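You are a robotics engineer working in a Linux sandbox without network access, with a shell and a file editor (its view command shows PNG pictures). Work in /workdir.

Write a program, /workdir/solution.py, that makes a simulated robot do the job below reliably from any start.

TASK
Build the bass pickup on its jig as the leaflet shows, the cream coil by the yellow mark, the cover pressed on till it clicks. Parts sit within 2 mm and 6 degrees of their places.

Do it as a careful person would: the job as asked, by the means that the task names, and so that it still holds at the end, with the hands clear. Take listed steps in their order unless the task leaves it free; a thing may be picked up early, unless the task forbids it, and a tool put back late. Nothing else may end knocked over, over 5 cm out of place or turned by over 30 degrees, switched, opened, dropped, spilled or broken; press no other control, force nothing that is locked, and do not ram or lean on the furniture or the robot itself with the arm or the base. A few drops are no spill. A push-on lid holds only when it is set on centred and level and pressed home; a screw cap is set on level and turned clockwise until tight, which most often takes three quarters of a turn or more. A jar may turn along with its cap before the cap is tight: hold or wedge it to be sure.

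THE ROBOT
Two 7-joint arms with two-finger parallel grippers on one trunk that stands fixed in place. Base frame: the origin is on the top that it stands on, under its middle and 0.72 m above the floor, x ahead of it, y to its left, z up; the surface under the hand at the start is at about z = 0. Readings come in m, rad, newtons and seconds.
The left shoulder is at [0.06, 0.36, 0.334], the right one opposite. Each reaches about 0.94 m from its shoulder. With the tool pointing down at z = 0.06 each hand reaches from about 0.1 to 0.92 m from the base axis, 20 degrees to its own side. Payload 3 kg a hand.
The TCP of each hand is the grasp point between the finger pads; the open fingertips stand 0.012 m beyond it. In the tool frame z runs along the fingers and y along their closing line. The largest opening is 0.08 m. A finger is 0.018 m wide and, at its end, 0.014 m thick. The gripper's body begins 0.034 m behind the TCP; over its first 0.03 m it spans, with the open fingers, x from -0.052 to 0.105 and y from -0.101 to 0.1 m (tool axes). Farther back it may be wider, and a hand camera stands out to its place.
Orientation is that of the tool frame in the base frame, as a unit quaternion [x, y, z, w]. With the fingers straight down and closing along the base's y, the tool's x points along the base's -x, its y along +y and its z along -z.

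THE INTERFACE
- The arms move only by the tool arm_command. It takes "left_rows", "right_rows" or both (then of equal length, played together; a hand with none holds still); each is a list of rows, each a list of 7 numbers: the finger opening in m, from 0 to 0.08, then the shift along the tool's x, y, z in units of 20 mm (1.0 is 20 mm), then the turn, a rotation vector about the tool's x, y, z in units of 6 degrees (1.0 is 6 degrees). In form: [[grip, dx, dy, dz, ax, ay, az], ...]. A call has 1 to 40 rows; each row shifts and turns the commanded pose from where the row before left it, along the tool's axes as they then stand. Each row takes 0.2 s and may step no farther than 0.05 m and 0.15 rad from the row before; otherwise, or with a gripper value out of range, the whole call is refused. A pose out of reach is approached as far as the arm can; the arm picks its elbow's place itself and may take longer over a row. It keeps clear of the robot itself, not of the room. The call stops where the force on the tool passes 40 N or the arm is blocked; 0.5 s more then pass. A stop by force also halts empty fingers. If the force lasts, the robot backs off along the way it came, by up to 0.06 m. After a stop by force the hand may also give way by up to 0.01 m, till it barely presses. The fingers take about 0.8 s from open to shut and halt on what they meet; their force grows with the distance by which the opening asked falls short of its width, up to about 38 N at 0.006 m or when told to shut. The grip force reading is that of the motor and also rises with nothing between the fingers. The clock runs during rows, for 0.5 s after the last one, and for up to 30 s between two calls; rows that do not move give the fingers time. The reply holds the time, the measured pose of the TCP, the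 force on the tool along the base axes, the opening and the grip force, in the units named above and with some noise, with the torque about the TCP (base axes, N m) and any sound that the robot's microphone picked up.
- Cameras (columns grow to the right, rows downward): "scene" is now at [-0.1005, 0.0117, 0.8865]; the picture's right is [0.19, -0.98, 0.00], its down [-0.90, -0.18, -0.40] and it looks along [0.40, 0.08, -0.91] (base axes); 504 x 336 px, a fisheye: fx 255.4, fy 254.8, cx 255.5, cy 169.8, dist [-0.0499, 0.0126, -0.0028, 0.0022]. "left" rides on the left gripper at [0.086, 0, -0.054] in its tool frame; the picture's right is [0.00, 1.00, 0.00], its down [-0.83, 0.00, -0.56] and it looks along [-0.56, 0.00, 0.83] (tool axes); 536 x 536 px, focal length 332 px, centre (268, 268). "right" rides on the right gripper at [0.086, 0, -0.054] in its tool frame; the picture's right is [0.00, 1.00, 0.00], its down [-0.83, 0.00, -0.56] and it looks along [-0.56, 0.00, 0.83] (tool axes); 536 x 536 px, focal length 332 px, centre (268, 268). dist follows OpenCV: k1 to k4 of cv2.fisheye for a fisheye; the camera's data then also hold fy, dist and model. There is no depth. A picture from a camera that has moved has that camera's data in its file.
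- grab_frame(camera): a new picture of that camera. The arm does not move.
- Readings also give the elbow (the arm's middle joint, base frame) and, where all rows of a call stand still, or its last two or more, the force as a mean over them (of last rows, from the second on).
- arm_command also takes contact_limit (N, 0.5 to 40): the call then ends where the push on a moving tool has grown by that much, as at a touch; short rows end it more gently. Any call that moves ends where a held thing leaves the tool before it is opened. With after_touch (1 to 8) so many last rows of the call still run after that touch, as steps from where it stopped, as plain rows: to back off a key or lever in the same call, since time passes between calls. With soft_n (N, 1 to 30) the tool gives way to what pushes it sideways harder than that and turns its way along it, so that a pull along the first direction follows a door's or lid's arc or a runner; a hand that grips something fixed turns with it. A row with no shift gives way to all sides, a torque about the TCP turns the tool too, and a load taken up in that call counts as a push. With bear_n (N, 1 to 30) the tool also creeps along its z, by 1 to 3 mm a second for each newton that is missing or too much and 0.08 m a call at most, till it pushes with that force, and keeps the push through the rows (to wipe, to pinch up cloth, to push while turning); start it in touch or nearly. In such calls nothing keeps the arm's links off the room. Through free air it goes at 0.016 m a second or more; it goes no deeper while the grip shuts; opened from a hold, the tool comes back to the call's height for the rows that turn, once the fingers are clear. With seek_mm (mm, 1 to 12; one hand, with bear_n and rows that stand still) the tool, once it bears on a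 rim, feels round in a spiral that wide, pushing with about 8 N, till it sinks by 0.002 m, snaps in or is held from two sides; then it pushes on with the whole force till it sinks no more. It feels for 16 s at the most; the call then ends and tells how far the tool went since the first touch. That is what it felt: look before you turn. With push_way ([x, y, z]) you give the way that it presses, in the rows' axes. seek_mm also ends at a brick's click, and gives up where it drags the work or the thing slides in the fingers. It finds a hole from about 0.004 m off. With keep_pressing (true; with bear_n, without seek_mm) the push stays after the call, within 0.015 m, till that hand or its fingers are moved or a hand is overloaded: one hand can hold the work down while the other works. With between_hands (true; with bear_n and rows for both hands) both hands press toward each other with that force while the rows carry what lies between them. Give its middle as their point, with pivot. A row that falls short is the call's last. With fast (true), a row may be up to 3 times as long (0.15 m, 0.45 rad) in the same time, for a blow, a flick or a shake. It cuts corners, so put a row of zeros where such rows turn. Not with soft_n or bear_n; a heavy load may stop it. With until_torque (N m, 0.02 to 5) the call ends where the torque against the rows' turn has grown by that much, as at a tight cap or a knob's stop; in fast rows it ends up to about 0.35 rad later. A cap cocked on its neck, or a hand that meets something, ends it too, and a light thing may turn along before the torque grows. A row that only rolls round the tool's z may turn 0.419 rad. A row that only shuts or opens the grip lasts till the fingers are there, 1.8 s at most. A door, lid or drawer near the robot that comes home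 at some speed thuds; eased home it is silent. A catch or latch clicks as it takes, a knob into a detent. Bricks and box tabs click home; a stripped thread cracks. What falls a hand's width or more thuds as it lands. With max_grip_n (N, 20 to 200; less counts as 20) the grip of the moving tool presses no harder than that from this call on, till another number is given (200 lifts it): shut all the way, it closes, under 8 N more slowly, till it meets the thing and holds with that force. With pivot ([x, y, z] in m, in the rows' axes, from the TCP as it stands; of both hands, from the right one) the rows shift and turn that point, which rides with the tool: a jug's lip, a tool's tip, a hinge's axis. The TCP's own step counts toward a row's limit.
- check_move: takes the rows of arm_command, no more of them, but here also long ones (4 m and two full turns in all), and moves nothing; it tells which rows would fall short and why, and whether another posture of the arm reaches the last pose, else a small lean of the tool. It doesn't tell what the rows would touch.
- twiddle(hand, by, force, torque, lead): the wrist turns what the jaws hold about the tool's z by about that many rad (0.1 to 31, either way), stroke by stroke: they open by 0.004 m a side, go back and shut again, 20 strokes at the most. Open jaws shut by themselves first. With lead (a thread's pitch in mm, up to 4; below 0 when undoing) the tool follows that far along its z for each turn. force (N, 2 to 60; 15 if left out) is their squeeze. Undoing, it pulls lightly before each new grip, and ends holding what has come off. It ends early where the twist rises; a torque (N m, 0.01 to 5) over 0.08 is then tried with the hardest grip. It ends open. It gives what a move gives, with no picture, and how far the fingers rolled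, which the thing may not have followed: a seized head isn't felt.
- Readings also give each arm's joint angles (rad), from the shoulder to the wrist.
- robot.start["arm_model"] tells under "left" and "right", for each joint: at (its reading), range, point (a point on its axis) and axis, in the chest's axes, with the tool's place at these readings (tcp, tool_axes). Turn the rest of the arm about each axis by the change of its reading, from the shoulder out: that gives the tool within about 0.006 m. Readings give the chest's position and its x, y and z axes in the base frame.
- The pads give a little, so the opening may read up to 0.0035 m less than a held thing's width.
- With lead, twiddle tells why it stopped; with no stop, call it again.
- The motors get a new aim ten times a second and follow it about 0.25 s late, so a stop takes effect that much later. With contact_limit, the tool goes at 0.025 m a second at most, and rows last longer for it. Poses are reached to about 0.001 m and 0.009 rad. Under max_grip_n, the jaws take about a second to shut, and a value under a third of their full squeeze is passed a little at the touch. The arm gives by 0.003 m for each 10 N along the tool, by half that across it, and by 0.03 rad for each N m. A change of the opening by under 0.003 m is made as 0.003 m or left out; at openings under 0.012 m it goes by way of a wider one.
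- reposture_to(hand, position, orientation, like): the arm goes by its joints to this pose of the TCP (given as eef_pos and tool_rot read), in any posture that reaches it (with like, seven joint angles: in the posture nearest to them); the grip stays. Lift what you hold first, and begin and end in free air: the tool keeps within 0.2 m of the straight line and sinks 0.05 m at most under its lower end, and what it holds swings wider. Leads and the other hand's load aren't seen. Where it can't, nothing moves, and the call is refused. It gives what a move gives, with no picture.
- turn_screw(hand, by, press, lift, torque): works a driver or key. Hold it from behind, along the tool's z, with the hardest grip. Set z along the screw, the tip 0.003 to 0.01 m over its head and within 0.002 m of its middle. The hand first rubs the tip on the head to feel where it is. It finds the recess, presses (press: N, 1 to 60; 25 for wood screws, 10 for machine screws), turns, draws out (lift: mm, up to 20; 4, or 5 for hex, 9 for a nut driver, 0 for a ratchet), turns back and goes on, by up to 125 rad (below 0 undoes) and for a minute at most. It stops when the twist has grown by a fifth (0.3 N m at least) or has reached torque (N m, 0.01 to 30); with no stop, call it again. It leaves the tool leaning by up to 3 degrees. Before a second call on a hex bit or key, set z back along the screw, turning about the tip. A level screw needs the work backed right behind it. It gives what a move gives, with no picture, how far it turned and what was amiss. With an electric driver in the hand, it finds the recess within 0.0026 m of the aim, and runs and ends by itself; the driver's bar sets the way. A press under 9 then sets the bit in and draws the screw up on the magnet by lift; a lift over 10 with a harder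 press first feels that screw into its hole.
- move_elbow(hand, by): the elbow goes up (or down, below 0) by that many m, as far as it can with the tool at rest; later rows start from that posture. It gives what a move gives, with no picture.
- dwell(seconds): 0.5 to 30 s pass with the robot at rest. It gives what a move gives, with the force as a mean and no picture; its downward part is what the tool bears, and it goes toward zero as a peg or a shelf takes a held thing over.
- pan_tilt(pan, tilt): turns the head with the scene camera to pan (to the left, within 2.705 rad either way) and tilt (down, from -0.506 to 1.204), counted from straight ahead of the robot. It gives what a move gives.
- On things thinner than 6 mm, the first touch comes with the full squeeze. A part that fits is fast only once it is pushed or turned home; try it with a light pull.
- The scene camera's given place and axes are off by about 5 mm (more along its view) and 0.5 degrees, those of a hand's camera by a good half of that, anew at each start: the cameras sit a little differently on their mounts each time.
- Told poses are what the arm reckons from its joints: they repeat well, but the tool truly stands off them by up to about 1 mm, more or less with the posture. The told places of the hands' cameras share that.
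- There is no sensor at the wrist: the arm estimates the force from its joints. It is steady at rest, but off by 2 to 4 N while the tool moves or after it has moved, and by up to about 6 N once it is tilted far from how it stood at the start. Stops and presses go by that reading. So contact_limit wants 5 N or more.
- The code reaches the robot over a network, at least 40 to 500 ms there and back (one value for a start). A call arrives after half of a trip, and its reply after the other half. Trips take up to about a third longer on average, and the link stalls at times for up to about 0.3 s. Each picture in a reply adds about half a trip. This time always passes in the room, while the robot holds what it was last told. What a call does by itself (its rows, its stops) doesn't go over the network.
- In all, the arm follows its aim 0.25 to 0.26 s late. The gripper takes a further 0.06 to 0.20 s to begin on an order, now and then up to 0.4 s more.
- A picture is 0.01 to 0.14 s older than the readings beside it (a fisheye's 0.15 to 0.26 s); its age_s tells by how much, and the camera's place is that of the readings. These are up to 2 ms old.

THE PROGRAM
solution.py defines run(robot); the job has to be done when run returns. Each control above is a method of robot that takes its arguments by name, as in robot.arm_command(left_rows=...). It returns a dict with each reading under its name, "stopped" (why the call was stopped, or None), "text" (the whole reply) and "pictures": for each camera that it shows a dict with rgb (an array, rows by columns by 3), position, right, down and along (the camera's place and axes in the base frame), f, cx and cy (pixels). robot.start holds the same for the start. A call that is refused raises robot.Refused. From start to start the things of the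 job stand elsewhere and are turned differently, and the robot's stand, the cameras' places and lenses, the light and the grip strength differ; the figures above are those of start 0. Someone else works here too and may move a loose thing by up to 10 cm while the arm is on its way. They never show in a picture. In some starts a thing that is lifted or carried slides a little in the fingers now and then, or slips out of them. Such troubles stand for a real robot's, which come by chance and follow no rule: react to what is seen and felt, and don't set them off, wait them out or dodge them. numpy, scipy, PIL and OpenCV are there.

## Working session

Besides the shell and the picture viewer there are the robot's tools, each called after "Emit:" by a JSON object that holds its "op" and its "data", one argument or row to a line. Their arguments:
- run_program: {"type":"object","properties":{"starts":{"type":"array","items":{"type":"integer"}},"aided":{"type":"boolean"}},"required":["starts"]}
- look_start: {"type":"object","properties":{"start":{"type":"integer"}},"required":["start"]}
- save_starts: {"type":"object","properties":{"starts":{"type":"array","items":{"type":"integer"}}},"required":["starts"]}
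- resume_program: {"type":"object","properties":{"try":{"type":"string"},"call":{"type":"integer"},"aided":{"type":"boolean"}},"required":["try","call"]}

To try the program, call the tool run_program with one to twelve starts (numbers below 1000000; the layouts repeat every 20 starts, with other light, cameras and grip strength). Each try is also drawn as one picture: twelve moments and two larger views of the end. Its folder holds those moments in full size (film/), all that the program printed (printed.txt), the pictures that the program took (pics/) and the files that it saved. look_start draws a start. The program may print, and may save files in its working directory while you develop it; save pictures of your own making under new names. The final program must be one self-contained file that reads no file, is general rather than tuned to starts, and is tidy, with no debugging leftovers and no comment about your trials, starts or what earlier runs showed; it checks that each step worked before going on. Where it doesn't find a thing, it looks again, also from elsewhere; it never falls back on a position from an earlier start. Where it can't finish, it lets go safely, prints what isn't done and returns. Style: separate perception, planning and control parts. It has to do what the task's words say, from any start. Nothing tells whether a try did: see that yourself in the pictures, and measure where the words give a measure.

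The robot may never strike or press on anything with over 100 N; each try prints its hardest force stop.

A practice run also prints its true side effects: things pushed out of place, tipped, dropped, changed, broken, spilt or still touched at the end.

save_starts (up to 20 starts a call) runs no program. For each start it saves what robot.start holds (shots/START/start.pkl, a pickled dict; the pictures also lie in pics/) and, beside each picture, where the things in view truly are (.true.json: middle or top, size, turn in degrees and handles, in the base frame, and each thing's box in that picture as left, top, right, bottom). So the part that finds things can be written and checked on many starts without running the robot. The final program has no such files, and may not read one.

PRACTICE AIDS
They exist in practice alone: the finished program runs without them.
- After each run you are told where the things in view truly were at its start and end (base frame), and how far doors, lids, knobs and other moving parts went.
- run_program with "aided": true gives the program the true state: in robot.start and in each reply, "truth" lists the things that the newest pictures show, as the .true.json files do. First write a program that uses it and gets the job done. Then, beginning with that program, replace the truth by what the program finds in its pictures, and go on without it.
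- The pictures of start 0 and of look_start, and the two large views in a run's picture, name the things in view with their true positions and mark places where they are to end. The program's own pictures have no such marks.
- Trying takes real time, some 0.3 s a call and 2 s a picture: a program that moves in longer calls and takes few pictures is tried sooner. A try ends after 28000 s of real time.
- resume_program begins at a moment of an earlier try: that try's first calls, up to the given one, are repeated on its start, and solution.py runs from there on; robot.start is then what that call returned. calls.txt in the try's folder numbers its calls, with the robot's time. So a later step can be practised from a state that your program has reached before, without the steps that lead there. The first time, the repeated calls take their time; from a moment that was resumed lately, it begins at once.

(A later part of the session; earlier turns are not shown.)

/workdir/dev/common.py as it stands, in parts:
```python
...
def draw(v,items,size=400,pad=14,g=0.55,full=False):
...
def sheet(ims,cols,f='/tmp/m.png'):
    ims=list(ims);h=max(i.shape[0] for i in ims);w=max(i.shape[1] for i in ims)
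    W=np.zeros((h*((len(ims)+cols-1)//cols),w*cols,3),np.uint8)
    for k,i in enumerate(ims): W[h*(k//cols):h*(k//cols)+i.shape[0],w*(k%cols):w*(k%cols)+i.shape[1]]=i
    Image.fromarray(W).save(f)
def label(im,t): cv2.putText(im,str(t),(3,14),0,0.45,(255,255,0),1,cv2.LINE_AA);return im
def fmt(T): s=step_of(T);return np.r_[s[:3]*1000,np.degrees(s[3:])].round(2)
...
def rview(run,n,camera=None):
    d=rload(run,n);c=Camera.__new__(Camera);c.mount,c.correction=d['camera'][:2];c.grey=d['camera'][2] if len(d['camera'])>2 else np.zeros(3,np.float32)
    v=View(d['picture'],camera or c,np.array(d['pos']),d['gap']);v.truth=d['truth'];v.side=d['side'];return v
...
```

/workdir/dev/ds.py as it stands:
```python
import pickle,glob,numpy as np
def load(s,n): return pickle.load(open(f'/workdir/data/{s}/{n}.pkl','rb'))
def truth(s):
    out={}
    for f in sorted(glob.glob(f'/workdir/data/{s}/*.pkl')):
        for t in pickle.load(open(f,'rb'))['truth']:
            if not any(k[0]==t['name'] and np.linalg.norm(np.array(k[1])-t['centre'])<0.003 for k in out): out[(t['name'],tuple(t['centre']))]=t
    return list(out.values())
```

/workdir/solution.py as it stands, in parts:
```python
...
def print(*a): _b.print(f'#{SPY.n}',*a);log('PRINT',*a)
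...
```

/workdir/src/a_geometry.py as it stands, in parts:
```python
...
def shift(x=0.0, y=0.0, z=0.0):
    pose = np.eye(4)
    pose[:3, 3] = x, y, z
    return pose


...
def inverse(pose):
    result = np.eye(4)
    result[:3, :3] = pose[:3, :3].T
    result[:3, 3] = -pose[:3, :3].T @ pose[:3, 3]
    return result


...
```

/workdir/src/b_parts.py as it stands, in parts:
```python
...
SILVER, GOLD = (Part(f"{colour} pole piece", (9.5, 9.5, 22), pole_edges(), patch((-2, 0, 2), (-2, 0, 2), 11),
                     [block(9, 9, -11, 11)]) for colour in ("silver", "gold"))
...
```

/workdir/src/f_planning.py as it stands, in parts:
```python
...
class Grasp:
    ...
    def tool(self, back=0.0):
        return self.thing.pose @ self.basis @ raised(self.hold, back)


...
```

```bash
cd /workdir && cat src/h_task.py
```

```text
# ======================================================================== control: the job

PARKED = np.array([0.44, -0.2, -1.45, 2.5, 0.0, 0.4, 0.0])
ATTEMPTS = 10


class Job:
    """Builds the pickup. One arm works at a time while the other stays parked beside the table."""

    def __init__(self, robot):
        self.robot = robot
        self.left, self.right = Arm(robot, "left"), Arm(robot, "right")
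        self.arm = self.left
        self.bench = Bench([self.left.kinematics.shoulder, self.right.kinematics.shoulder])
        self.jig_seen_by = {}
        self.grasp = None

    @property
    def other(self):
        return self.right if self.arm is self.left else self.left

    # ---------------------------------------------------------------- getting about

    def rise(self):
        if self.arm.aim[2, 3] < CRUISE - 0.006:
            self.arm.move(at_least(self.arm.aim, CRUISE), stride=0.02)

    def reach(self, goal, *onward):
        """Goes to a pose by a way over the things, provided that the onward poses are in reach from there."""
        arm = self.arm
        self.rise()
        for route in routes(self.bench, arm.kinematics, arm.aim, at_least(goal, CRUISE)):
            if arm.can_follow([*route, goal, *onward]):
                arm.move(*route, route[-1], goal)
                return True
        return False

    def go(self, goal):
        if not self.reach(goal):
            raise Setback(f"the {self.arm.side} arm found no way")

    @staticmethod
    def gateway(arm):
        """Two poses on an arm's way in from the side."""
        inward = arm.kinematics.inward
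        return tool_down([0.385, -0.36 * inward, 0.12], 0), tool_down([0.29, -0.125 * inward, 0.12], 50 * inward)

    def park(self, arm):
        arm.reposture(arm.kinematics.forward(PARKED)[0], PARKED)
        arm.parked = True

    def leave(self):
        outer, inner = self.gateway(self.arm)
        self.go(inner)
        self.arm.reposture(outer)
        self.park(self.arm)

    def enter(self, arm):
        for pose in self.gateway(arm):
            arm.reposture(pose)
        arm.parked = False

    def use(self, arm):
        """Makes an arm the working one."""
        if arm is not self.arm:
            self.leave()
            self.arm = arm
            if arm.parked:
                self.enter(arm)
        own = self.jig_seen_by.get(arm)
        if own is not None and mismatch(own, self.bench.jig.pose) < 3 * MM:
            self.bench.jig.pose = own
        else:
            self.measure_jig()

    # ---------------------------------------------------------------- looking

    def look_at_jig(self, view=None):
        """A view without the parts that hide the jig."""
        view, held = view or self.arm.look(), self.arm.held
        hiding = self.bench.fitted + ([Thing(held.part, view.tool @ held.pose)] if held else [])
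        return view.without([part_box for thing in hiding for part_box in thing.boxes])

    def look_over(self, middle, half):
        """Takes views of an area until it is well covered."""
        arm, views = self.arm, []
        if not arm.held:
            arm.opening = WIDE_OPEN
        while len(views) < 6 and any(map(self.reach, itertools.islice(
                viewpoints(self.bench, arm.kinematics, arm.camera.mount, middle, half, views), 12))):
            views.append(arm.look())
            yield views[-1]

    def find_jig(self, place):
        for middle in (place, *tiles_around(place)):
            for view in itertools.chain([self.arm.look()], self.look_over(middle, TILE)):
                jig = find_part([view], JIG, middle, TILE, [], [])
                if jig:
                    return jig
        raise Setback("the jig is nowhere to be seen")

    def measure_jig(self):
        """Measures the jig from several sides. The first time, that also calibrates the hand's camera."""
        arm, bench, camera = self.arm, self.bench, self.arm.camera
        sides = [(-50, 8), (0, 18), (0, 0)] if camera.calibrated else [(-90, 0), (0, 18), (90, 0), (0, 0)]
        for _ in range(4):
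            views = [self.look_at_jig() for side in sides if self.reach(facing_jig(bench, arm.kinematics, *side))]
            if len(views) < 2:
                raise Setback(f"the jig is out of the {arm.side} arm's reach")
            if camera.calibrated:
                pose = match(views, JIG, bench.jig.pose, LEVEL_SLACK).pose
            else:
                pose = calibrate(camera, views, JIG.edges, shift(z=-bench.jig.pose[2, 3]) @ bench.jig.pose, leeway(5, 5, 0.3, 0, 0, 3))
            if min(agreement([view], JIG.edges, pose) for view in views) > 0.3:
                if not camera.calibrated:
                    camera.grey, camera.calibrated = tint_at(views, carry(pose, JIG_GREY)), True
                self.jig_seen_by[arm] = bench.jig.pose = pose
                return
            if not camera.calibrated:
                camera.correction = np.eye(4)
            bench.jig = self.find_jig(bench.jig.place)
        raise Setback("the jig could not be measured")

    def jig_in_place(self, view):
        """Whether a view shows the jig where it is believed to be. A slight creep is followed."""
        believed = self.bench.jig.pose
        seen = match([self.look_at_jig(view)], JIG, believed, leeway(1, 1, 0, 0, 0, 0.7))
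        if seen.score < 0.2 or mismatch(believed, seen.pose) > 1.3 * MM:
            return False
        self.jig_seen_by[self.arm] = self.bench.jig.pose = believed @ nudge(0.3 * step_of(inverse(believed) @ seen.pose))
        return True

    def survey(self, middle, half=TILE):
        if abs(middle[1]) > 0.1:
            self.use(self.right if middle[1] > 0 else self.left)
        views = list(self.look_over(middle, half))
        if views:
            self.bench.take_stock(views, middle, half)

    def locate(self, part):
        """The loose things of a kind. If none is known, it looks where one was last and then farther afield."""
        bench = self.bench
        place = bench.last_seen.get(part, bench.jig.place)
        for middle, half in [(place, 0.75 * TILE), *((middle, TILE) for middle in tiles_around(place))]:
            if not bench.of(part):
                self.survey(middle, half)
        if not bench.of(part):
            raise Setback(f"no {part.name} is to be seen")
        return bench.of(part)

    # ---------------------------------------------------------------- taking and passing

    def approach(self, things, step, aside=False):
        """Brings the arm that has the best grasp over one of the things, and gives that grasp or None."""
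        def best_cost(arm):
            best = next(grasps(self.bench, arm.kinematics, things, step, aside), None)
            return best.cost + 2 * (arm is not self.arm) if best else np.inf

        costs = {arm: best_cost(arm) for arm in (self.left, self.right)}
        for arm in sorted((arm for arm in costs if costs[arm] < np.inf), key=costs.get):
            self.use(arm)
            self.rise()
            for grasp in itertools.islice(grasps(self.bench, arm.kinematics, things, step, aside), 30):
                arm.opening = grasp.opening
                if self.reach(at_least(grasp.tool(0.03), max(CRUISE, grasp.tool(0.07)[2, 3])), grasp.tool(0.03), grasp.tool()):
                    return grasp
        return None

    def miss(self, grasp, why):
        """Notes a grasp that came to nothing, and takes a fresh look at the place."""
        self.bench.misses.append((grasp.thing.place, grasp.tool()))
        self.bench.forget(grasp.thing)
        self.rise()
        self.survey(grasp.thing.place, 0.75 * TILE)
        raise Setback(f"the {grasp.thing.part.name} {why}")

    def take(self, grasp):
        """Closes in on a thing with two looks at it, grips it and lifts it."""
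        arm, thing, views = self.arm, grasp.thing, []
        for back in (0.03, 0.0):
            views.append(arm.look())
            seen = second_look(views, thing)
            if seen:
                thing.pose = seen.pose
            elif not self.bench.misses_at(thing):
                self.miss(grasp, "is not where it was")
            if arm.feel(grasp.tool(back), stride=0.005 if back else 0.003) > 2.5 * MM:
                self.miss(grasp, "has something in the fingers' way")
        arm.grip(0.0)
        excess = arm.gap - grasp.width
        if not -3.5 * MM < excess < (1.5 if thing.part in POLES else 6) * MM:
            arm.grip(max(grasp.opening, arm.gap + 4 * MM))
            self.miss(grasp, "did not come between the fingers")
        if excess > 0.5 * MM:
            grasp.onward = TO_TABLE
        held = inverse(arm.pose) @ thing.pose
        arm.held, self.grasp = Thing(thing.part, held if grasp.onward == TO_TABLE else squared(held)), grasp
        self.bench.forget(thing)
        arm.move(grasp.tool(0.01), grasp.tool(0.03), at_least(grasp.tool(0.03), CRUISE), stride=0.02)

    def lay_down(self):
        """Puts what the hand holds on a free spot of the table."""
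        arm, held = self.arm, self.arm.held
        for spot in itertools.islice(free_spots(self.bench, arm.kinematics, held, self.grasp.pitch), 20):
            if self.reach(raised(spot, 0.045), spot):
                arm.feel(raised(spot, -MM), stride=0.003)
                arm.aim = arm.pose
                laid = Thing(held.part, arm.pose @ held.pose)
                arm.grip(arm.gap + 0.012)
                self.bench.last_seen[held.part] = laid.place
                self.rise()
                return laid
        raise Setback("there is no free spot on the table")

    def hand_over(self, step):
        """Passes a pole piece that is held across to the other hand, which takes it by its free end."""
        giver, taker = self.arm, self.other
        meeting = tool_down([*HUB, 0.125], 90 * giver.kinematics.inward)
        self.go(meeting)
        try:
            giver.move(*glide(giver.kinematics, giver.aim, meeting @ turn("y", -45)))
            self.enter(taker)
            pitch = -self.grasp.pitch
            pole = Thing(step.part, giver.pose @ shift(*giver.held.pose[:3, 3]) @ turn("y", pitch - 90) @ turn("z", 180))
            grasp = Grasp(pole, np.eye(4), pinch(0, 0, 2.5 * MM, pitch), pitch, step.part.width, TO_JIG, 0)
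            taker.opening, views = 0.024, []
            for back in (0.045, 0.018):
                taker.move(*glide(taker.kinematics, taker.aim, grasp.tool(back)))
                views.append(taker.look())
            pole.pose = match(views, step.part, pole.pose, leeway(1.5, 1.5, 1.5, 0, 0, 0)).pose
            giver.move(giver.aim)
            if taker.feel(grasp.tool(), stride=0.002) > 3 * MM:
                raise Setback("the hands did not meet")
            taker.grip(0.0)
            if not -3.5 * MM < taker.gap - grasp.width < MM:
                taker.grip(0.024)
                raise Setback("the other hand got no hold")
            giver.grip(0.02)
            taker.held, self.grasp = Thing(step.part, squared(inverse(taker.pose) @ pole.pose)), grasp
        finally:
            self.part_hands(*((giver, taker) if taker.held else (taker, giver)))

    def part_hands(self, leaving, staying):
        """After a meeting of the hands, parks one arm and sets the other one upright."""
        if not leaving.parked:
            self.arm = leaving
            leaving.move(leaving.aim @ shift(z=-0.04), stride=0.02)
            leaving.move(*glide(leaving.kinematics, leaving.aim, self.gateway(leaving)[1]))
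            self.leave()
        self.arm = staying
        staying.move(*glide(staying.kinematics, staying.aim, tool_down(staying.aim[:3, 3], heading_of(staying.aim))))
        self.use(staying)

    def make_room(self, things):
        """Takes the nearest other part away from things that the hands can't get at."""
        def nearness(other):
            return min(separation(other.boxes, thing.boxes).min() for thing in things)

        steps = {step.part: step for step in leaflet()}
        for other in sorted((other for other in self.bench.of(*steps) if other not in things), key=nearness)[:3]:
            grasp = self.approach([other], steps[other.part], aside=True)
            if grasp:
                return grasp
        raise Setback(f"the hands can't get at the {things[0].part.name}")

    def fetch(self, step):
        """Gets a step's part into the working hand, ready for the jig. It may have to be laid elsewhere first."""
        for _ in range(4):
            things = self.locate(step.part)
            grasp = self.approach(things, step) or self.approach(things, step, aside=True) or self.make_room(things)
            self.take(grasp)
            if grasp.onward == TO_OTHER_HAND:
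                self.hand_over(step)
            if grasp.onward != TO_TABLE:
                return
            self.survey(self.lay_down().place, 0.45 * TILE)
        raise Setback(f"the {step.part.name} won't come to hand")

    # ---------------------------------------------------------------- building

    def seat_pose(self, step):
        """The tool pose for letting go, and the pose above it in which the part clears the pins."""
        arm = self.arm
        goal = letting_go(self.bench, arm.kinematics, step, arm.held.pose, self.bench.obstacles())
        if goal is None:
            raise Setback(f"the {step.part.name} can't go on the jig as it is held")
        return goal, raised(goal, PIN_TIPS + 0.01 - lowest(goal @ arm.held.boxes))

    def insert(self, step):
        """Lines the held part up by sight, lowers it by touch and lets it go."""
        arm = self.arm
        for attempt in range(4):
            self.go(self.seat_pose(step)[1])
            view = arm.look()
            arm.held = in_hand(view, arm.held)
            if not self.jig_in_place(view):
                self.measure_jig()
                self.go(self.seat_pose(step)[1])
            goal, above = self.seat_pose(step)
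            arm.move(above)
            short = arm.feel(goal, stride=0.002)
            if short > 2 * MM and (attempt or step.part in POLES):
                arm.follow([arm.aim] * 3, bear_n=TOUCH, seek_mm=3)
                arm.aim = arm.pose
                short = arm.feel(raised(arm.aim, goal[2, 3] - arm.aim[2, 3]), stride=0.002)
            if short < 2 * MM:
                arm.grip(step.release)
                self.rise()
                return
        raise Setback(f"the {step.part.name} won't go down to its seat")

    def inspect(self, step):
        """A step's part as it shows near its seat, posed in the seat's frame, or None."""
        arm, views = self.arm, []
        self.rise()
        arm.opening = WIDE_OPEN
        for side in [(0, 0)] if step.part in POLES else [(0, 0), (-60, 0)]:
            self.go(facing_jig(self.bench, arm.kinematics, *side))
            views.append(arm.look())
        if not self.jig_in_place(views[0]):
            self.measure_jig()
            views = [arm.look()]
        seat = self.bench.jig.pose @ step.seat
        seen = on_seat(views, step.part, seat)
        return seen and Thing(step.part, inverse(seat) @ seen.pose, seen.score)

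    def over_part(self, step, along=0.0):
        """The tool pose with the fingertips on top of a seated part."""
        top = self.bench.jig.pose @ step.seat @ shift(along, 0, corners_of(step.part.boxes[0])[:, 2].max() + FINGERTIP)
        return tool_down(top[:3, 3], heading_of(facing_jig(self.bench, self.arm.kinematics, 0, 0)))

    def seated(self, step):
        """Whether a step's part sits in its place. One that stands proud is nudged down."""
        for _ in range(2):
            seen = self.inspect(step)
            if not seen or np.linalg.norm(seen.place) > 2 * MM:
                return False
            if seen.pose[2, 3] < 1.5 * MM and angle(seen.pose, np.eye(4)) < 3:
                return True
            top = self.over_part(step, -0.1 * step.seat[0, 3])
            self.arm.grip(0.0)
            self.go(raised(top, 0.02))
            if self.arm.feel(top, stride=0.002) < 1.2 * MM and step.part in POLES:
                return True
        return False

    def fit(self, step):
        """Carries out one step of the leaflet, starting over after every setback."""
        for attempt in range(ATTEMPTS):
            try:
                if self.arm.held:
                    self.survey(self.lay_down().place, 0.45 * TILE)
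                self.fetch(step)
                self.insert(step)
                if self.seated(step):
                    return
                print(f"The {step.part.name} is not on its seat.")
                self.survey(self.bench.jig.place, 0.75 * TILE)
            except Slipped as slip:
                print(f"Setback: {slip}.")
                if np.linalg.norm(slip.thing.place - self.bench.jig.place) < 0.08 and self.seated(step):
                    return
                self.bench.last_seen[slip.thing.part] = slip.thing.place
                self.survey(slip.thing.place, 0.75 * TILE)
            except Setback as setback:
                print(f"Setback: {setback}.")
        raise Setback(f"the {step.part.name} could not be fitted")

    def press_cover(self, step):
        """Presses on the cover, to both sides of the pole pieces, ever harder until it clicks."""
        arm = self.arm
        for along in (0.0, -0.019, 0.019):
            top = self.over_part(step, along)
            arm.opening = 0.036
            self.go(raised(top, 0.012))
            arm.feel(raised(top, -MM), stride=MM)
            while "snap" not in arm.text and arm.force[2] < 33 and arm.aim[2, 3] > top[2, 3] - 0.014:
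                arm.follow([raised(arm.aim, -MM)] * 3)
            if "snap" in arm.text:
                return
        raise Setback("the cover did not click")

    def begin(self):
        """Parks the right arm, finds the jig and takes stock on both sides of it."""
        self.right.move(shift(y=-0.1) @ self.right.aim)
        self.park(self.right)
        self.left.move(shift(-0.08, 0.06) @ self.left.aim)
        self.left.reposture(tool_down([*HUB + [-0.01, 0.05], 0.24], 0, 15))
        self.bench.jig = self.find_jig(HUB)
        self.bench.backdrop = backdrop(self.bench.jig.place)
        self.measure_jig()
        for side in (-1, 1):
            self.survey(self.bench.jig.place + [0, 0.24 * side])

    def build(self, steps):
        self.begin()
        for step in steps:
            self.fit(step)
            if step.part is COVER:
                self.press_cover(step)
            self.bench.done.append(step)

    def finish(self):
        """Leaves the hands empty and clear of the work."""
        if self.arm.held:
            self.lay_down()
        self.arm.move(at_least(self.arm.aim, 0.15), stride=0.02)


def run(robot):
    job, steps = Job(robot), leaflet()
    for stage in (lambda: job.build(steps), job.finish):
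        try:
            stage()
        except (Setback, robot.Refused) as trouble:
            print(f"Stopped: {trouble}.")
    missing = [step.part.name for step in steps if step not in job.bench.done]
    print("Not done: " + ", ".join(missing) + "." if missing else "The pickup is built.")
```

```bash
cd /workdir && cat dev/b.sh dev/build.py dev/spy.py dev/hooks.py dev/full.py dev/lg.sh dev/calls.sh dev/show.py dev/common.py
```

```text
#!/bin/sh
cd /workdir && python dev/build.py dev/spy.py dev/hooks.py ${1:-dev/full.py}
import sys,glob
s=''.join(open(f).read() for f in sorted(glob.glob('/workdir/src/*.py')))
for f in sys.argv[1:]: s+='\n'+open(f).read()
open('/workdir/solution.py','w').write(s.rstrip()+'\n')
compile(s,'solution.py','exec')
import pickle as _pk, time as _tm, traceback as _tb
_LOG=[]
def log(*a):
    with np.printoptions(suppress=True,linewidth=200,precision=4): _LOG.append(' '.join(str(x) for x in a))
def fmt(T): s=step_of(T);return np.r_[s[:3]*1000,np.degrees(s[3:])].round(2)
class Spy:
    """dev only: logs calls, saves pictures"""
    def __init__(s,robot):
        s._r=robot;s.start=robot.start;s.Refused=robot.Refused;s.n=0;s.truth=robot.start.get('truth');s.last=robot.start
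    def __getattr__(s,name):
        f=getattr(s._r,name)
        def g(**k):
            s.n+=1
            try: r=f(**k)
            except s._r.Refused as e:
                log(f'  #{s.n}',name,'REFUSED',str(e)[:200]);raise
            if r.get('truth') is not None: s.truth=r['truth']
            if name=='grab_frame':
                c=k['camera'];d=dict(r['pictures'][c]);d['rgb']=cv2.imencode('.png',d['rgb'])[1]
                _pk.dump(dict(side=c,picture=d,pos=s.last.get(c+'_eef_pos'),gap=s.last.get(c+'_finger_gap'),truth=r.get('truth'),camera=(CAMS[c].mount,CAMS[c].correction,CAMS[c].grey) if c in CAMS else None),open(f'v{s.n:04d}.pkl','wb'))
                log(f'  #{s.n} PIC',c)
            elif name=='check_move': log(f'  #{s.n} check',r['text'][:150])
            else:
                s.last=r
                side=k.get('hand') or ('left' if 'left_rows' in k else 'right' if 'right_rows' in k else None)
                extra=[l for l in r['text'].splitlines() if l and not l.startswith(('left_','right_','time_s','chest','head pan','left joints','right joints','stopped'))]
                if side: log(f'  #{s.n}',name[:5],side[0],f"t={r['time_s']:.1f}",(np.array(r[side+'_eef_pos'])*1000).round(1),'F',r.get(side+'_mean force',r[side+'_contact_force']),'gap',round(r[side+'_finger_gap']*1000,1),r[side+'_finger_force'],{a:b for a,b in k.items() if a not in('left_rows','right_rows','hand','position','orientation','like')} or '','q',np.round(r[side+'_joint angles'],2).tolist(),(r['stopped'] or '')[:90],' | '.join(extra)[:300])
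                elif extra: log(f'  #{s.n}',name,' | '.join(extra)[:300])
            return r
        return g
CAMS={}
_arm_init=Arm.__init__
def _init(self,robot,side): _arm_init(self,robot,side);CAMS[side]=self.camera
Arm.__init__=_init
def spied(fn):
    def run(robot):
        global SPY
        _LOG.clear();CAMS.clear();t=_tm.process_time()
        SPY=Spy(robot)
        try: fn(SPY)
        except Exception: print(_tb.format_exc()[-900:]);log(_tb.format_exc())
        finally:
            log('cpu',_tm.process_time()-t,'calls',SPY.n)
            open('log.txt','w').write('\n'.join(_LOG)+'\n')
    return run
import builtins as _b
def print(*a): _b.print(f'#{SPY.n}',*a);log('PRINT',*a)
def _truth_near(part,pose):
    T=[t for t in (SPY.truth or []) if part.name in t['name']]
    if not T: return ''
    c=carry(pose,[0,0,0 if part in POLES else part.height/2]) if part is not JIG else carry(pose,[0,0,.0265])
    t=min(T,key=lambda t:np.linalg.norm(c-t['centre']))
    return f"err {((c-t['centre'])*1000).round(1)} yaw {wrap(yaw_of(pose)-t['yaw'],180) if part not in POLES else 0:.1f} tilt {tilt_of(pose):.1f}/{t['tilt']}"
def _d(t): return t and f"{t.part.name} {(t.pose[:3,3]*1000).round(1)} s{t.score:.2f} {_truth_near(t.part,t.pose)}"
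def _wrap(owner,name,before=None,after=None):
    f=owner[name] if isinstance(owner,dict) else getattr(owner,name)
    def g(*a,**k):
        if before: before(*a,**k)
        r=f(*a,**k)
        if after: after(r,*a,**k)
        return r
    if isinstance(owner,dict): owner[name]=g
    else: setattr(owner,name,g)
_G=globals();_last={}
_wrap(_G,'match',after=lambda r,*a:_last.update(prev=_last.get('m'),m=r))
_wrap(Job,'fit',before=lambda s,st:log('=====',st.part.name,st.seat[:3,3]*1000))
_wrap(Job,'take',before=lambda s,g:log('GRASP',s.arm.side,_d(g.thing),g.onward,'cost',round(g.cost,1),'open',round(g.opening*1000,1),'pitch',g.pitch,'hold',(g.hold[:3,3]*1000).round(),'head',round(heading_of(g.tool()))))
_wrap(Job,'measure_jig',after=lambda r,s:log('JIG',s.arm.side,_d(s.bench.jig),fmt(s.arm.camera.correction)))
_wrap(Job,'survey',before=lambda s,*a:log('SURVEY',a))
_wrap(Job,'hand_over',before=lambda s,*a:log('HANDOVER'))
_wrap(Job,'lay_down',before=lambda s,*a:log('LAYDOWN'))
_wrap(Job,'jig_in_place',before=lambda s,v:_last.update(j=s.bench.jig.pose),after=lambda r,s,v:log('JIGCHECK',r,round(_last['m'].score,2),fmt(inverse(_last['j'])@_last['m'].pose)[[0,1,5]],_truth_near(JIG,s.bench.jig.pose)))
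_wrap(Bench,'take_stock',after=lambda r,s,*a:log('STOCK',*[f"{t.part.name[:6]}{(t.pose[:3,3]*1000).round().astype(int).tolist()}t{tilt_of(t.pose):.0f}s{t.score:.2f}" for t in s.loose]))
_wrap(_G,'second_look',after=lambda r,v,t:log('SECOND',bool(r),round(agreement(v[-1:],t.part.edges,_last['m'].pose),2),fmt(inverse(t.pose)@_last['m'].pose),_truth_near(t.part,_last['m'].pose)))
_wrap(_G,'in_hand',after=lambda r,v,t:log('INHAND',round(_last['prev'].score,2),round(_last['m'].score,2),fmt(inverse(t.pose)@r.pose),'slid',fmt(inverse(v.tool@t.pose)@_last['m'].pose),_truth_near(t.part,v.tool@r.pose)))
_wrap(_G,'on_seat',after=lambda r,v,p,seat:log('SEAT',p.name,r and (round(r.score,2),fmt(inverse(seat)@r.pose)),tint_at(v,carry(seat,p.spots)).round(2),_truth_near(p,seat)))
run=spied(run)
#!/bin/sh
# key lines of a run's log
grep -v "^  #" /workdir/runs/$1/log.txt | sed 's/  */ /g; s/\[ /[/g; s/np.float64//g; s/array//g; s/ pole piece//g' | cut -c1-${2:-230}
#!/bin/sh
awk -v a=$2 -v b=$3 '/^  #/{n=substr($1,2)+0} n>=a&&n<=b' /workdir/runs/$1/log.txt | sed 's/  */ /g; s/\[ /[/g; s/np.float64//g; s/array//g' | if [ -z "$4" ]; then sed 's/ q \[[^]]*\]//' | grep -v "every row is in reach"; else cat; fi | cut -c1-260
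from common import *
run=sys.argv[1];size=int(sys.argv[2])
ns=[]
for a in sys.argv[3:]:
    if '-' in a: lo,hi=map(int,a.split('-'));ns+=[n for n in rnums(run) if lo<=n<=hi]
    else: ns.append(int(a))
sheet([label(cv2.resize(gam(rload(run,n)['picture']['rgb'][::-1,::-1],0.7),(size,size),interpolation=cv2.INTER_AREA),n) for n in ns],min(len(ns),1620//size))
import pickle,sys,glob,time
sys.path.insert(0,'/workdir/dev')
from ds import *
from PIL import Image
for _f in sorted(glob.glob('/workdir/src/*.py')): exec(compile(open(_f).read(),_f,'exec'))
np.set_printoptions(suppress=True,linewidth=200,precision=2)
def cam(s,side):
    st=pickle.load(open(f'/workdir/shots/{s}/start.pkl','rb'))
    T=shift(*st[side+'_eef_pos']);T[:3,:3]=Rotation.from_quat(st[side+'_tool_rot']).as_matrix()
    return Camera(st['pictures'][side],T)
def ccam(s,side):
    c=cam(s,side);c.correction=pickle.load(open('/workdir/data/cal.pkl','rb'))[s,side][0];return c
def view(s,n,c):
    d=load(s,n);return View(list(d['pictures'].values())[0],c,d['tool'][:3,3],d['gap'])
def thing(s,name): return [t for t in truth(s) if name in t['name']][0]
def tpose(t,z=None): return shift(*t['centre'][:2],t['foot_top_z'][0] if z is None else z)@turn('z',t['yaw'])
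def gam(rgb,g=0.55): return np.ascontiguousarray((255*(np.clip(rgb,0,255)/255.)**g).astype(np.uint8))
def draw(v,items,size=400,pad=14,g=0.55,full=False):
    px=[outline(v,e,p) for e,p in items]
    allp=np.concatenate([p[1] for p in px]) if px else np.zeros((1,2))
    c=(allp.min(0)+allp.max(0))/2;h=min((allp.max(0)-allp.min(0)).max()/2+pad,400)
    if full: c=np.array([267.5,267.5]);h=268
    k=size/(2*h);M=np.array([[k,0,size/2-k*c[0]],[0,k,size/2-k*c[1]]])
    im=cv2.warpAffine(gam(v.rgb,g),M,(size,size),flags=cv2.INTER_CUBIC)
    for i,(_,p,n,sn) in enumerate(px):
        for q in (p[sn>0.3]-c)*k+size/2: cv2.circle(im,(int(q[0]*8),int(q[1]*8)),7,[(0,255,255),(255,0,255),(0,255,0),(255,255,0)][i%4],-1,cv2.LINE_AA,3)
    return im
def sheet(ims,cols,f='/tmp/m.png'):
    ims=list(ims);h=max(i.shape[0] for i in ims);w=max(i.shape[1] for i in ims)
    W=np.zeros((h*((len(ims)+cols-1)//cols),w*cols,3),np.uint8)
    for k,i in enumerate(ims): W[h*(k//cols):h*(k//cols)+i.shape[0],w*(k%cols):w*(k%cols)+i.shape[1]]=i
    Image.fromarray(W).save(f)
def label(im,t): cv2.putText(im,str(t),(3,14),0,0.45,(255,255,0),1,cv2.LINE_AA);return im
def fmt(T): s=step_of(T);return np.r_[s[:3]*1000,np.degrees(s[3:])].round(2)
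def rload(run,n):
    d=pickle.load(open(glob.glob(f'/workdir/runs/{run}')[0]+f'/v{n:04d}.pkl','rb'));d['picture']['rgb']=cv2.imdecode(d['picture']['rgb'],-1);return d
def rview(run,n,camera=None):
    d=rload(run,n);c=Camera.__new__(Camera);c.mount,c.correction=d['camera'][:2];c.grey=d['camera'][2] if len(d['camera'])>2 else np.zeros(3,np.float32)
    v=View(d['picture'],camera or c,np.array(d['pos']),d['gap']);v.truth=d['truth'];v.side=d['side'];return v
def rnums(run): return sorted(int(f[-8:-4]) for f in glob.glob(f'/workdir/runs/{run}/v*.pkl'))
```

```bash
cd /workdir && ls runs | tail -30 && dev/calls.sh 012_start0 112 150 && python dev/show.py 012_start0 400 118-170
```

```text
003_start0
004_start0
005_start0
006_start0
006_start1
007_start0
008_start0
008_start1
008_start2
008_start3
008_start4
008_start5
008_start6
008_start7
008_start8
008_start9
009_start10
009_start11
009_start12
009_start13
009_start14
009_start15
009_start16
009_start17
009_start18
009_start19
010_start12
011_start12
012_start0
012_start12
 #112 arm_c r t=186.4 [289.9 89.4 102.2] F [-1.0, 0.89, -0.69] gap 79.9 0.1 
 #114 PIC right
 #116 arm_c r t=191.2 [307. 79.2 101.7] F [-0.79, 0.45, -0.83] gap 79.9 0.1 
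 #118 PIC right
JIGCHECK True 0.72 [0.08 0.15 0.01] err [0.2 -0.2 -0. ] yaw -0.0 tilt 0.0/0
SEAT base plate ((0.5), ([0.38, -0.21, -1.04, 0.16, 0.35, 0.22])) [-0.02 0.47 0.6 ] err [0.2 -0.2 0.5] yaw -0.0 tilt 0.0/0
===== ferrite bar [0. 0. 22.]
 #120 arm_c r t=196.2 [273.3 222.9 100.4] F [0.14, 0.86, -0.3] gap 26.4 0.0 
GRASP right ferrite bar [273.3 223.2 16.7] s0.66 err [0.3 -0.7 0.7] yaw -0.3 tilt 0.7/0 to the jig cost 0.0 open 26.0 pitch 0 hold [0. 0. 12.] head 93
 #122 PIC right
SECOND True 0.69 [-0.64 -0.28 0.03 -0. 0. 0.04] err [0.6 -1.4 0.8] yaw -0.2 tilt 0.7/0
 #123 arm_c r t=200.3 [273.2 223.2 60.6] F [-0.8, 1.2, -0.4] gap 26.4 0.0 {'contact_limit': 8.0} 
 #125 PIC right
SECOND True 0.75 [-0.09 -0.2 0.17 0. 0. -0.11] err [0.8 -1.4 0.9] yaw -0.4 tilt 0.7/0
 #126 arm_c r t=204.8 [273.3 222.5 30. ] F [-0.1, 0.0, -1.1] gap 26.4 0.0 {'contact_limit': 8.0} 
 #127 arm_c r t=206.6 [273.4 222.3 29.9] F [-0.12, -0.04, -1.11] gap 11.2 37.9 
 #128 arm_c r t=208.2 [273.2 222.6 95.9] F [-1.3, 0.3, -0.7] gap 11.2 37.9 
 #130 arm_c r t=210.4 [289.5 69. 76.9] F [-0.5, -1.3, -1.0] gap 11.2 38.5 
 #132 PIC right
INHAND 0.88 0.9 [0.09 -0.1 -0.15 0.01 0.05 0.05] slid [1.34 -0.09 -1.17 -0.01 -0.6 0.02] err [0.7 -1.6 0.4] yaw 0.3 tilt 0.2/0
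JIGCHECK True 0.68 [-0.18 0.06 0.17] err [0.2 -0.1 -0. ] yaw 0.0 tilt 0.0/0
 #133 arm_c r t=213.1 [289.6 69. 76.4] F [-0.1, -0.9, -0.9] gap 11.2 38.3 
 #134 arm_c r t=218.1 [289.9 69.1 37. ] F [-0.8, 0.8, -0.8] gap 11.2 38.0 {'contact_limit': 8.0} 
 #135 arm_c r t=219.4 [289.9 69.1 37. ] F [-0.95, 0.99, -1.12] gap 14.2 0.2 
 #136 arm_c r t=220.8 [289.6 68.2 96.2] F [0.2, 0.3, -0.2] gap 14.2 0.0 
 #138 arm_c r t=222.5 [289.8 89.1 102.4] F [-0.42, 0.12, -0.09] gap 79.9 0.0 
 #140 PIC right
 #142 arm_c r t=227.3 [307.3 79.6 102.3] F [0.0, 0.11, -1.72] gap 79.9 0.1 
 #144 PIC right
JIGCHECK True 0.52 [0.4 -0.26 -0.02] err [0.2 -0.2 -0. ] yaw 0.0 tilt 0.0/0
SEAT ferrite bar None [0.12 0.54 0.53] err [4.2 -0.2 -32.5] yaw 3.0 tilt 0.0/0
PRINT The ferrite bar is not on its seat.
SURVEY (([0.2902, 0.0698]), ([0.12 , 0.1275]))
 #146 arm_c r t=232.2 [289.9 69.7 166.4] F [-0.44, 0.5, -0.2] gap 79.9 0.1 
 #148 PIC right
 #150 arm_c r t=237.8 [289.8 70.2 166.3] F [-0.64, -0.32, 0.36] gap 79.9 0.1 
```

View /tmp/m.png

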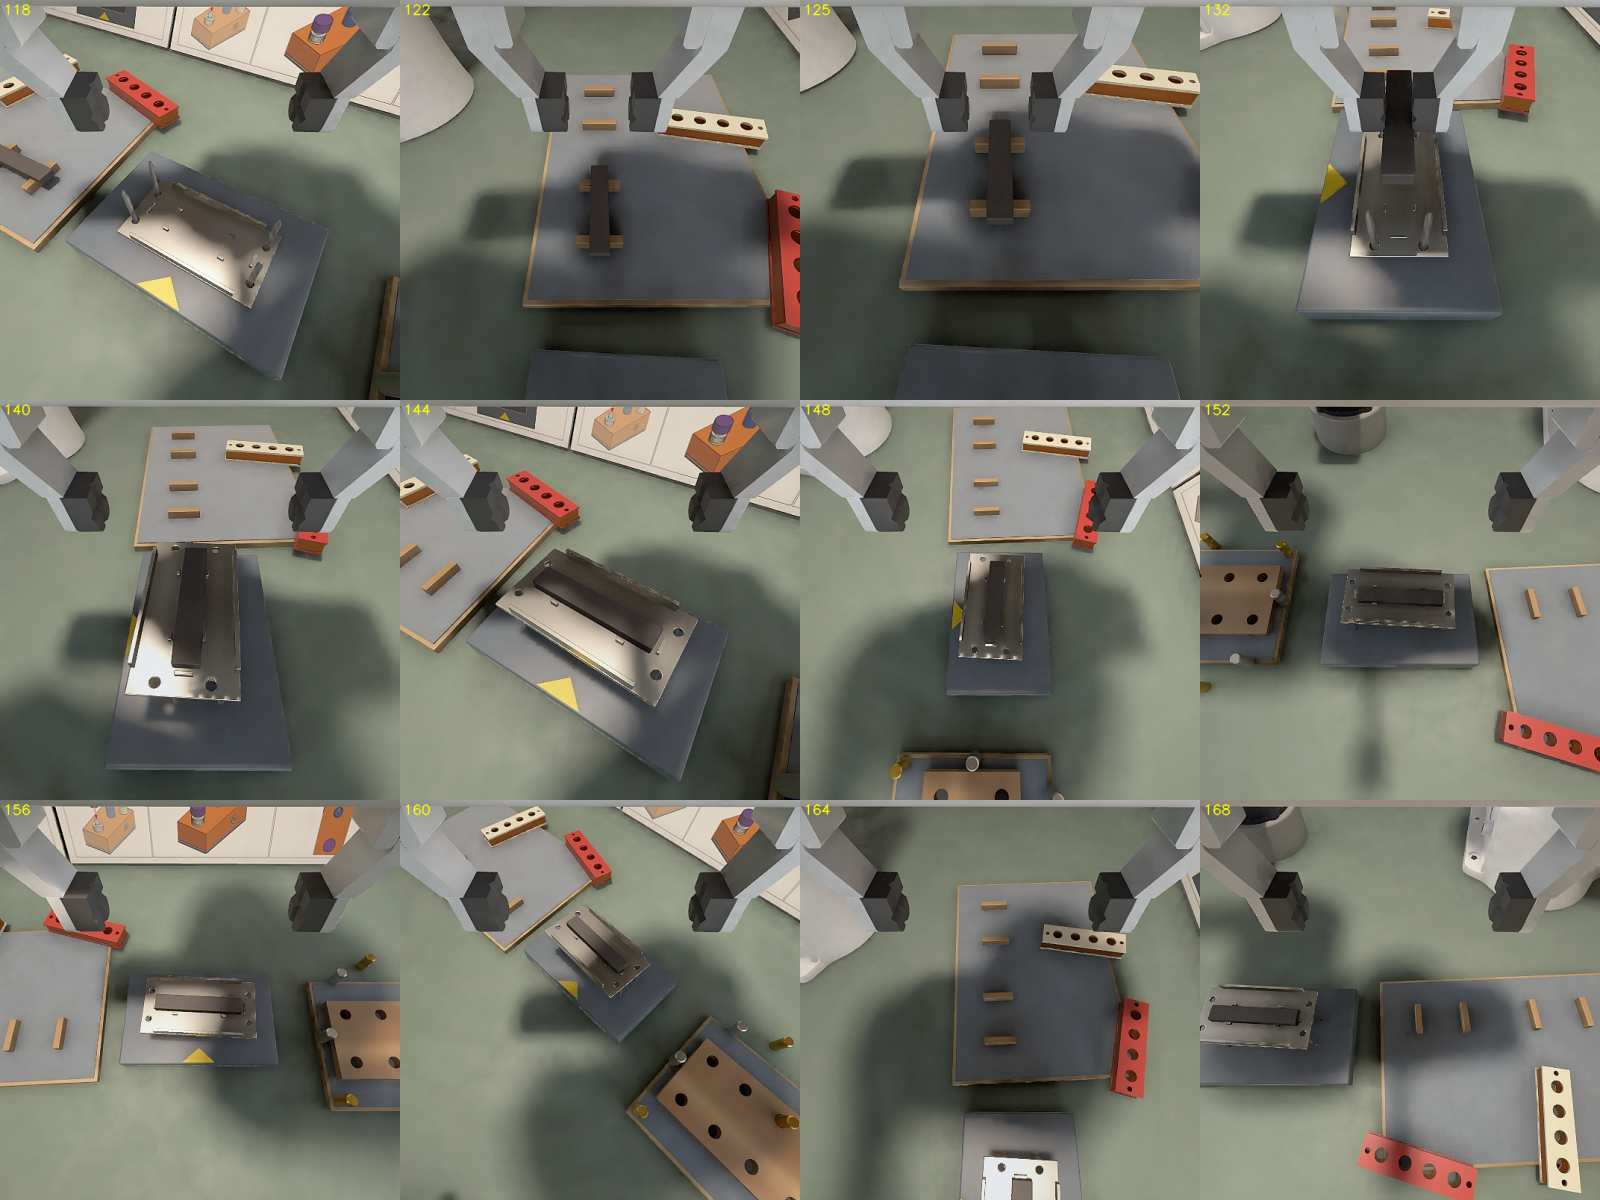

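```bash
cd /workdir && sed -n 1,5p runs/012_start0/calls.txt && sed -n 130,138p runs/012_start0/calls.txt | cut -c1-200; ls dev; cat > /tmp/exp1.py <<'EOF'
import numpy as np, cv2
def run(robot):
    def rep(r,tag):
        p=robot.grab_frame(camera='right')
        cv2.imwrite(f'e_{tag}.png',p['pictures']['right']['rgb'][::-1,::-1,::-1])
        print(tag,np.round(np.array(r['right_eef_pos'])*1000,1),r['right_finger_gap'],r['right_finger_force'],r.get('right_mean force'),[(t['name'][:9],np.round(np.array(t['centre'])*1000,1).tolist(),t['yaw'],t['tilt']) for t in p['truth'] if 'plate' in t['name'] or 'bar' in t['name']])
    rep(robot.dwell(seconds=0.5),'0')
    rep(robot.arm_command(right_rows=[[0.0145,0,0,0,0,0,0]]*3),'1')
    for i in range(4):
        rep(robot.arm_command(right_rows=[[0.0145,0,0,-0.05,0,0,0]]*2+[[0.0145,0,0,0,0,0,0]]*2),str(2+i))
    rep(robot.arm_command(right_rows=[[0.0145,0,0,-0.5,0,0,0]]*1+[[0.0145,0,0,0,0,0,0]]*2),'7')
EOF
cp /tmp/exp1.py solution.py
```

```text
1 1.3 s arm_command
2 4.5 s reposture_to
3 5.9 s arm_command
4 7.5 s reposture_to
5 8.8 s dwell
130 210.4 s arm_command
131 211.7 s dwell
132 211.9 s grab_frame
133 213.1 s arm_command
134 218.1 s arm_command
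135 219.4 s arm_command
136 220.8 s arm_command
137 221.1 s check_move
138 222.5 s arm_command
b.sh
build.py
calls.sh
collect_v0.py
collect_v1.py
common.py
ctl0.py
dims.py
ds.py
full.py
hooks.py
kin0.py
lg.sh
lib0.py
mont.py
proto1.py
proto2.py
show.py
spy.py
t1.py
t10.py
t11.py
t12.py
t13.py
t14.py
t15.py
t16.py
t17.py
t18.py
t19.py
t2.py
t20.py
t21.py
t22.py
t23.py
t24.py
t3.py
t4.py
t5.py
t6.py
t7.py
t8.py
t9.py
util.py
```

Emit:
{"op": "resume_program", "data": {
  "try": "012_start0",
  "call": 134,
  "aided": true
}}

```text
start 0: the program ran to its end; ended at 231 s after 14 calls; force stops 0; side effects: none; picture: runs/013_start0/film.png
truly, at the start (base frame, m): pickup base plate middle [0.268, 0.339, 0.02], turned -87.0 degrees; ferrite bar middle [0.273, 0.224, 0.019], turned -87.0 degrees; cream coil middle [0.364, 0.311, 0.015], turned -9.0 degrees; red coil middle [0.394, 0.197, 0.015], turned -106.0 degrees; gold pole piece middle [0.353, -0.108, 0.011], turned -53.0 degrees; pickup cover middle [0.306, -0.258, 0.019], turned 121.0 degrees; boom microphone middle [0.48, -0.12, 0.287], turned 90.0 degrees; pedal leaflet middle [0.604, 0.03, 0.133], turned -90.0 degrees; pickup jig middle [0.29, 0.07, 0.027], turned -90.0 degrees; coil board middle [0.31, 0.286, 0.008], turned -87.0 degrees; pole board middle [0.27, -0.165, 0.008], turned -90.0 degrees; pickup leaflet middle [0.604, 0.455, 0.133], turned -90.0 degrees
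truly, at the end (base frame, m): pickup base plate middle [0.29, 0.07, 0.024], turned -90.0 degrees; ferrite bar middle [0.29, 0.071, 0.025], turned -90.0 degrees; cream coil middle [0.364, 0.311, 0.015], turned -9.0 degrees; red coil middle [0.394, 0.197, 0.015], turned -106.0 degrees; gold pole piece middle [0.353, -0.108, 0.011], turned -53.0 degrees; pickup cover middle [0.306, -0.258, 0.019], turned 121.0 degrees; pickup jig middle [0.29, 0.07, 0.027], turned -90.0 degrees; coil board middle [0.31, 0.286, 0.008], turned -87.0 degrees; pole board middle [0.27, -0.165, 0.008], turned -90.0 degrees; pedal leaflet middle [0.604, 0.03, 0.133], turned -90.0 degrees; pickup leaflet middle [0.604, 0.455, 0.133], turned -90.0 degrees
0 [289.7  69.1  37. ] 0.0112 38.1 [-0.8, 0.86, -0.96] [('pickup ba', [290.0, 70.0, 24.0], -90.0, 0), ('ferrite b', [290.0, 71.0, 26.0], -90.0, 0)]
1 [289.6  69.2  37. ] 0.0142 0.1 [-0.87, 0.8, -0.92] [('pickup ba', [290.0, 70.0, 24.0], -90.0, 0), ('ferrite b', [290.0, 71.0, 25.0], -90.0, 0)]
2 [289.9  69.2  38.9] 0.0142 0.1 [-1.02, 0.14, -1.07] [('pickup ba', [290.0, 70.0, 24.0], -90.0, 0), ('ferrite b', [290.0, 71.0, 25.0], -90.0, 0)]
3 [289.9  69.1  40.4] 0.0142 0.0 [-0.84, 1.08, -1.33] [('pickup ba', [290.0, 70.0, 24.0], -90.0, 0), ('ferrite b', [290.0, 71.0, 25.0], -90.0, 0)]
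4 [289.6  68.9  43.2] 0.0142 0.1 [-0.57, 0.96, -1.88] [('pickup ba', [290.0, 70.0, 24.0], -90.0, 0), ('ferrite b', [290.0, 71.0, 25.0], -90.0, 0)]
5 [289.6  69.1  44.6] 0.0142 0.0 [-0.41, 1.24, -2.04] [('pickup ba', [290.0, 70.0, 24.0], -90.0, 0), ('ferrite b', [290.0, 71.0, 25.0], -90.0, 0)]
7 [289.3  68.8  54.6] 0.0142 0.2 [-0.92, 1.61, -1.66] [('pickup ba', [290.0, 70.0, 24.0], -90.0, 0), ('ferrite b', [290.0, 71.0, 25.0], -90.0, 0)]
```

```bash
cd /workdir && grep -n -B2 "INHAND" runs/012_start12/log.txt | grep -E "PIC|INHAND" | sed 's/  */ /g' | cut -c1-200
```

```text
92- #106 PIC right
93:INHAND 0.64 0.64 [ 0.4 -0.02 -0.02 -0.01 -0.48 0.01] slid [ 0.63 0. -0.24 -0.07 -0.64 -0.07] err [-0.2 0.2 -0.3] yaw 0.3 tilt 0.5/0
143- #154 PIC right
144:INHAND 0.88 0.88 [-0.06 -0. 0.04 -0.01 -0.19 0.12] slid [-0.08 -0.05 0.06 0.02 -0.18 -0.04] err [-0.1 0.3 0.2] yaw 0.5 tilt 0.3/0
151- #161 PIC right
152:INHAND 0.89 0.89 [-0.02 0.04 0.03 0.02 0.03 0.1 ] slid [ 0.18 -0. -0.11 -0.09 -0.04 -0.01] err [-0. 0.3 -0.1] yaw 0.6 tilt 0.3/0
182- #189 PIC right
183:INHAND 0.48 0.47 [-0.37 -0.07 -0.02 0.06 -1.12 0.06] slid [ 0.43 -0.02 -0.17 0.04 -0.87 0.12] err [-0. -1. -0.2] yaw 0.5 tilt 1.0/0
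211- #215 PIC right
212:INHAND 0.5 0.51 [ 0.48 -0.12 -0.03 0.03 -0.89 0.05] slid [ 0.74 -0.09 -0.2 0.07 -1. 0.08] err [-0.5 0.2 -0.4] yaw 0.3 tilt 0.5/0
240- #241 PIC right
241:INHAND 0.32 0.52 [ 2.86 0.02 -0.65 0.02 5.31 -0.03] slid [ 2.86 0.02 -0.65 0.02 5.31 -0.03] err [-0.2 1.7 -1.6] yaw 0.0 tilt 5.3/0
268- #265 PIC right
269:INHAND 0.36 0.51 [-1.17 0.02 1.31 0.03 6.82 0.05] slid [-1.17 0.02 1.31 0.03 6.82 0.05] err [-0.5 -1.9 1. ] yaw 0.0 tilt 7.1/0
302- #295 PIC left
303:INHAND 0.66 0.66 [ 0.1 -0.03 0.07 -0.05 1.12 -0.01] slid [-0.06 0.03 0.03 -0.05 3.4 0. ] err [ 0.3 -0.6 -0.6] yaw 0.0 tilt 1.2/0
328- #317 PIC left
329:INHAND 0.66 0.75 [ 1.44 0. -0.78 -0.06 3.53 -0.02] slid [ 1.44 0. -0.78 -0.06 3.53 -0.02] err [-0.4 -1.5 -0.4] yaw 0.0 tilt 3.6/0
354- #339 PIC left
355:INHAND 0.74 0.77 [ 0.81 0.22 0.33 -0.02 0.99 -0.06] slid [ 0.51 0.12 0.4 -0.07 2.91 0.01] err [ 0.4 -1. -0.7] yaw 0.0 tilt 0.9/1
380- #361 PIC left
381:INHAND 0.7 0.76 [-0.03 0.13 -0.01 -0.05 0.77 -0.04] slid [ 0.59 0.08 -0.61 -0.08 3.46 -0.08] err [-0.3 -1.2 -0.2] yaw 0.0 tilt 1.0/0
406- #383 PIC left
407:INHAND 0.72 0.81 [ 1.16 0.08 -0.34 0. 3.32 -0.05] slid [ 1.16 0.08 -0.34 0. 3.32 -0.05] err [-0.5 -1.7 -0.6] yaw 0.0 tilt 3.4/1
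434- #407 PIC left
435:INHAND 0.79 0.84 [ 0.61 0.14 0.08 -0.02 1.04 -0.01] slid [ 1.65 0.05 -0.64 0.02 2.96 -0.06] err [ 0.4 -1.6 -0.2] yaw 0.0 tilt 1.0/0
460- #429 PIC left
461:INHAND 0.06 0.65 [ 0.25 0.04 -10. 0.06 -0.49 -0.03] slid [ 0.25 0.04 -10. 0.06 -0.49 -0.03] err [-0.5 0. 0.3] yaw -0.1 tilt 0.5/0
468- #436 PIC left
469:INHAND 0.65 0.64 [ 0.06 -0.02 -0.01 0.05 -0.08 -0.06] slid [ 0.05 -0. -0. 0.03 -0.07 -0.03] err [-0.4 0. -0.4] yaw 0.1 tilt 0.4/1
```

```bash
cd /workdir && cat > dev/t25.py <<'EOF'
from common import *
run='012_start12'
ims=[]
for n in (241,265,295,317,339,361,383,407):
    v=rview(run,n)
    T=[t for t in v.truth if 'pole piece' in t['name']]
    t=min(T,key=lambda t:np.linalg.norm(np.array(t['centre'])-v.tool[:3,3]))
    pose=shift(*t['centre'])
    print(n,t['centre'],v.tool[:3,3],fmt(inverse(v.tool)@pose))
    ims.append(label(draw(v,[(SILVER.edges,pose)],400,pad=25,g=0.7),n))
sheet(ims,4)
EOF
cd dev && python t25.py
```

```text
241 [0.278, -0.002, 0.074] [ 0.28 -0.    0.09] [  -2.85   -0.15   12.29 -127.32  126.82   -0.02]
265 [0.279, -0.02, 0.074] [ 0.28 -0.02  0.09] [  -1.74   -0.49   13.2  -127.91  126.57   -0.36]
295 [0.278, -0.038, 0.076] [ 0.28 -0.04  0.09] [   0.01   -0.32   13.8  -126.99 -127.46   -0.05]
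317 [0.279, -0.058, 0.075] [ 0.28 -0.06  0.09] [   0.47    0.44   14.6  -127.22 -127.24   -0.38]
339 [0.302, -0.001, 0.076] [ 0.3  -0.    0.09] [  0.77  -0.22  13.5  127.22 127.3    0.23]
361 [0.303, -0.019, 0.076] [ 0.3  -0.02  0.09] [  1.12   0.41  14.81 127.13 127.06   0.31]
383 [0.304, -0.039, 0.076] [ 0.3  -0.04  0.09] [   0.55    0.63   15.21 -126.99 -127.46   -0.53]
407 [0.302, -0.057, 0.074] [ 0.3  -0.06  0.09] [   1.05   -0.22   12.7  -127.23 -127.03    0.13]
```

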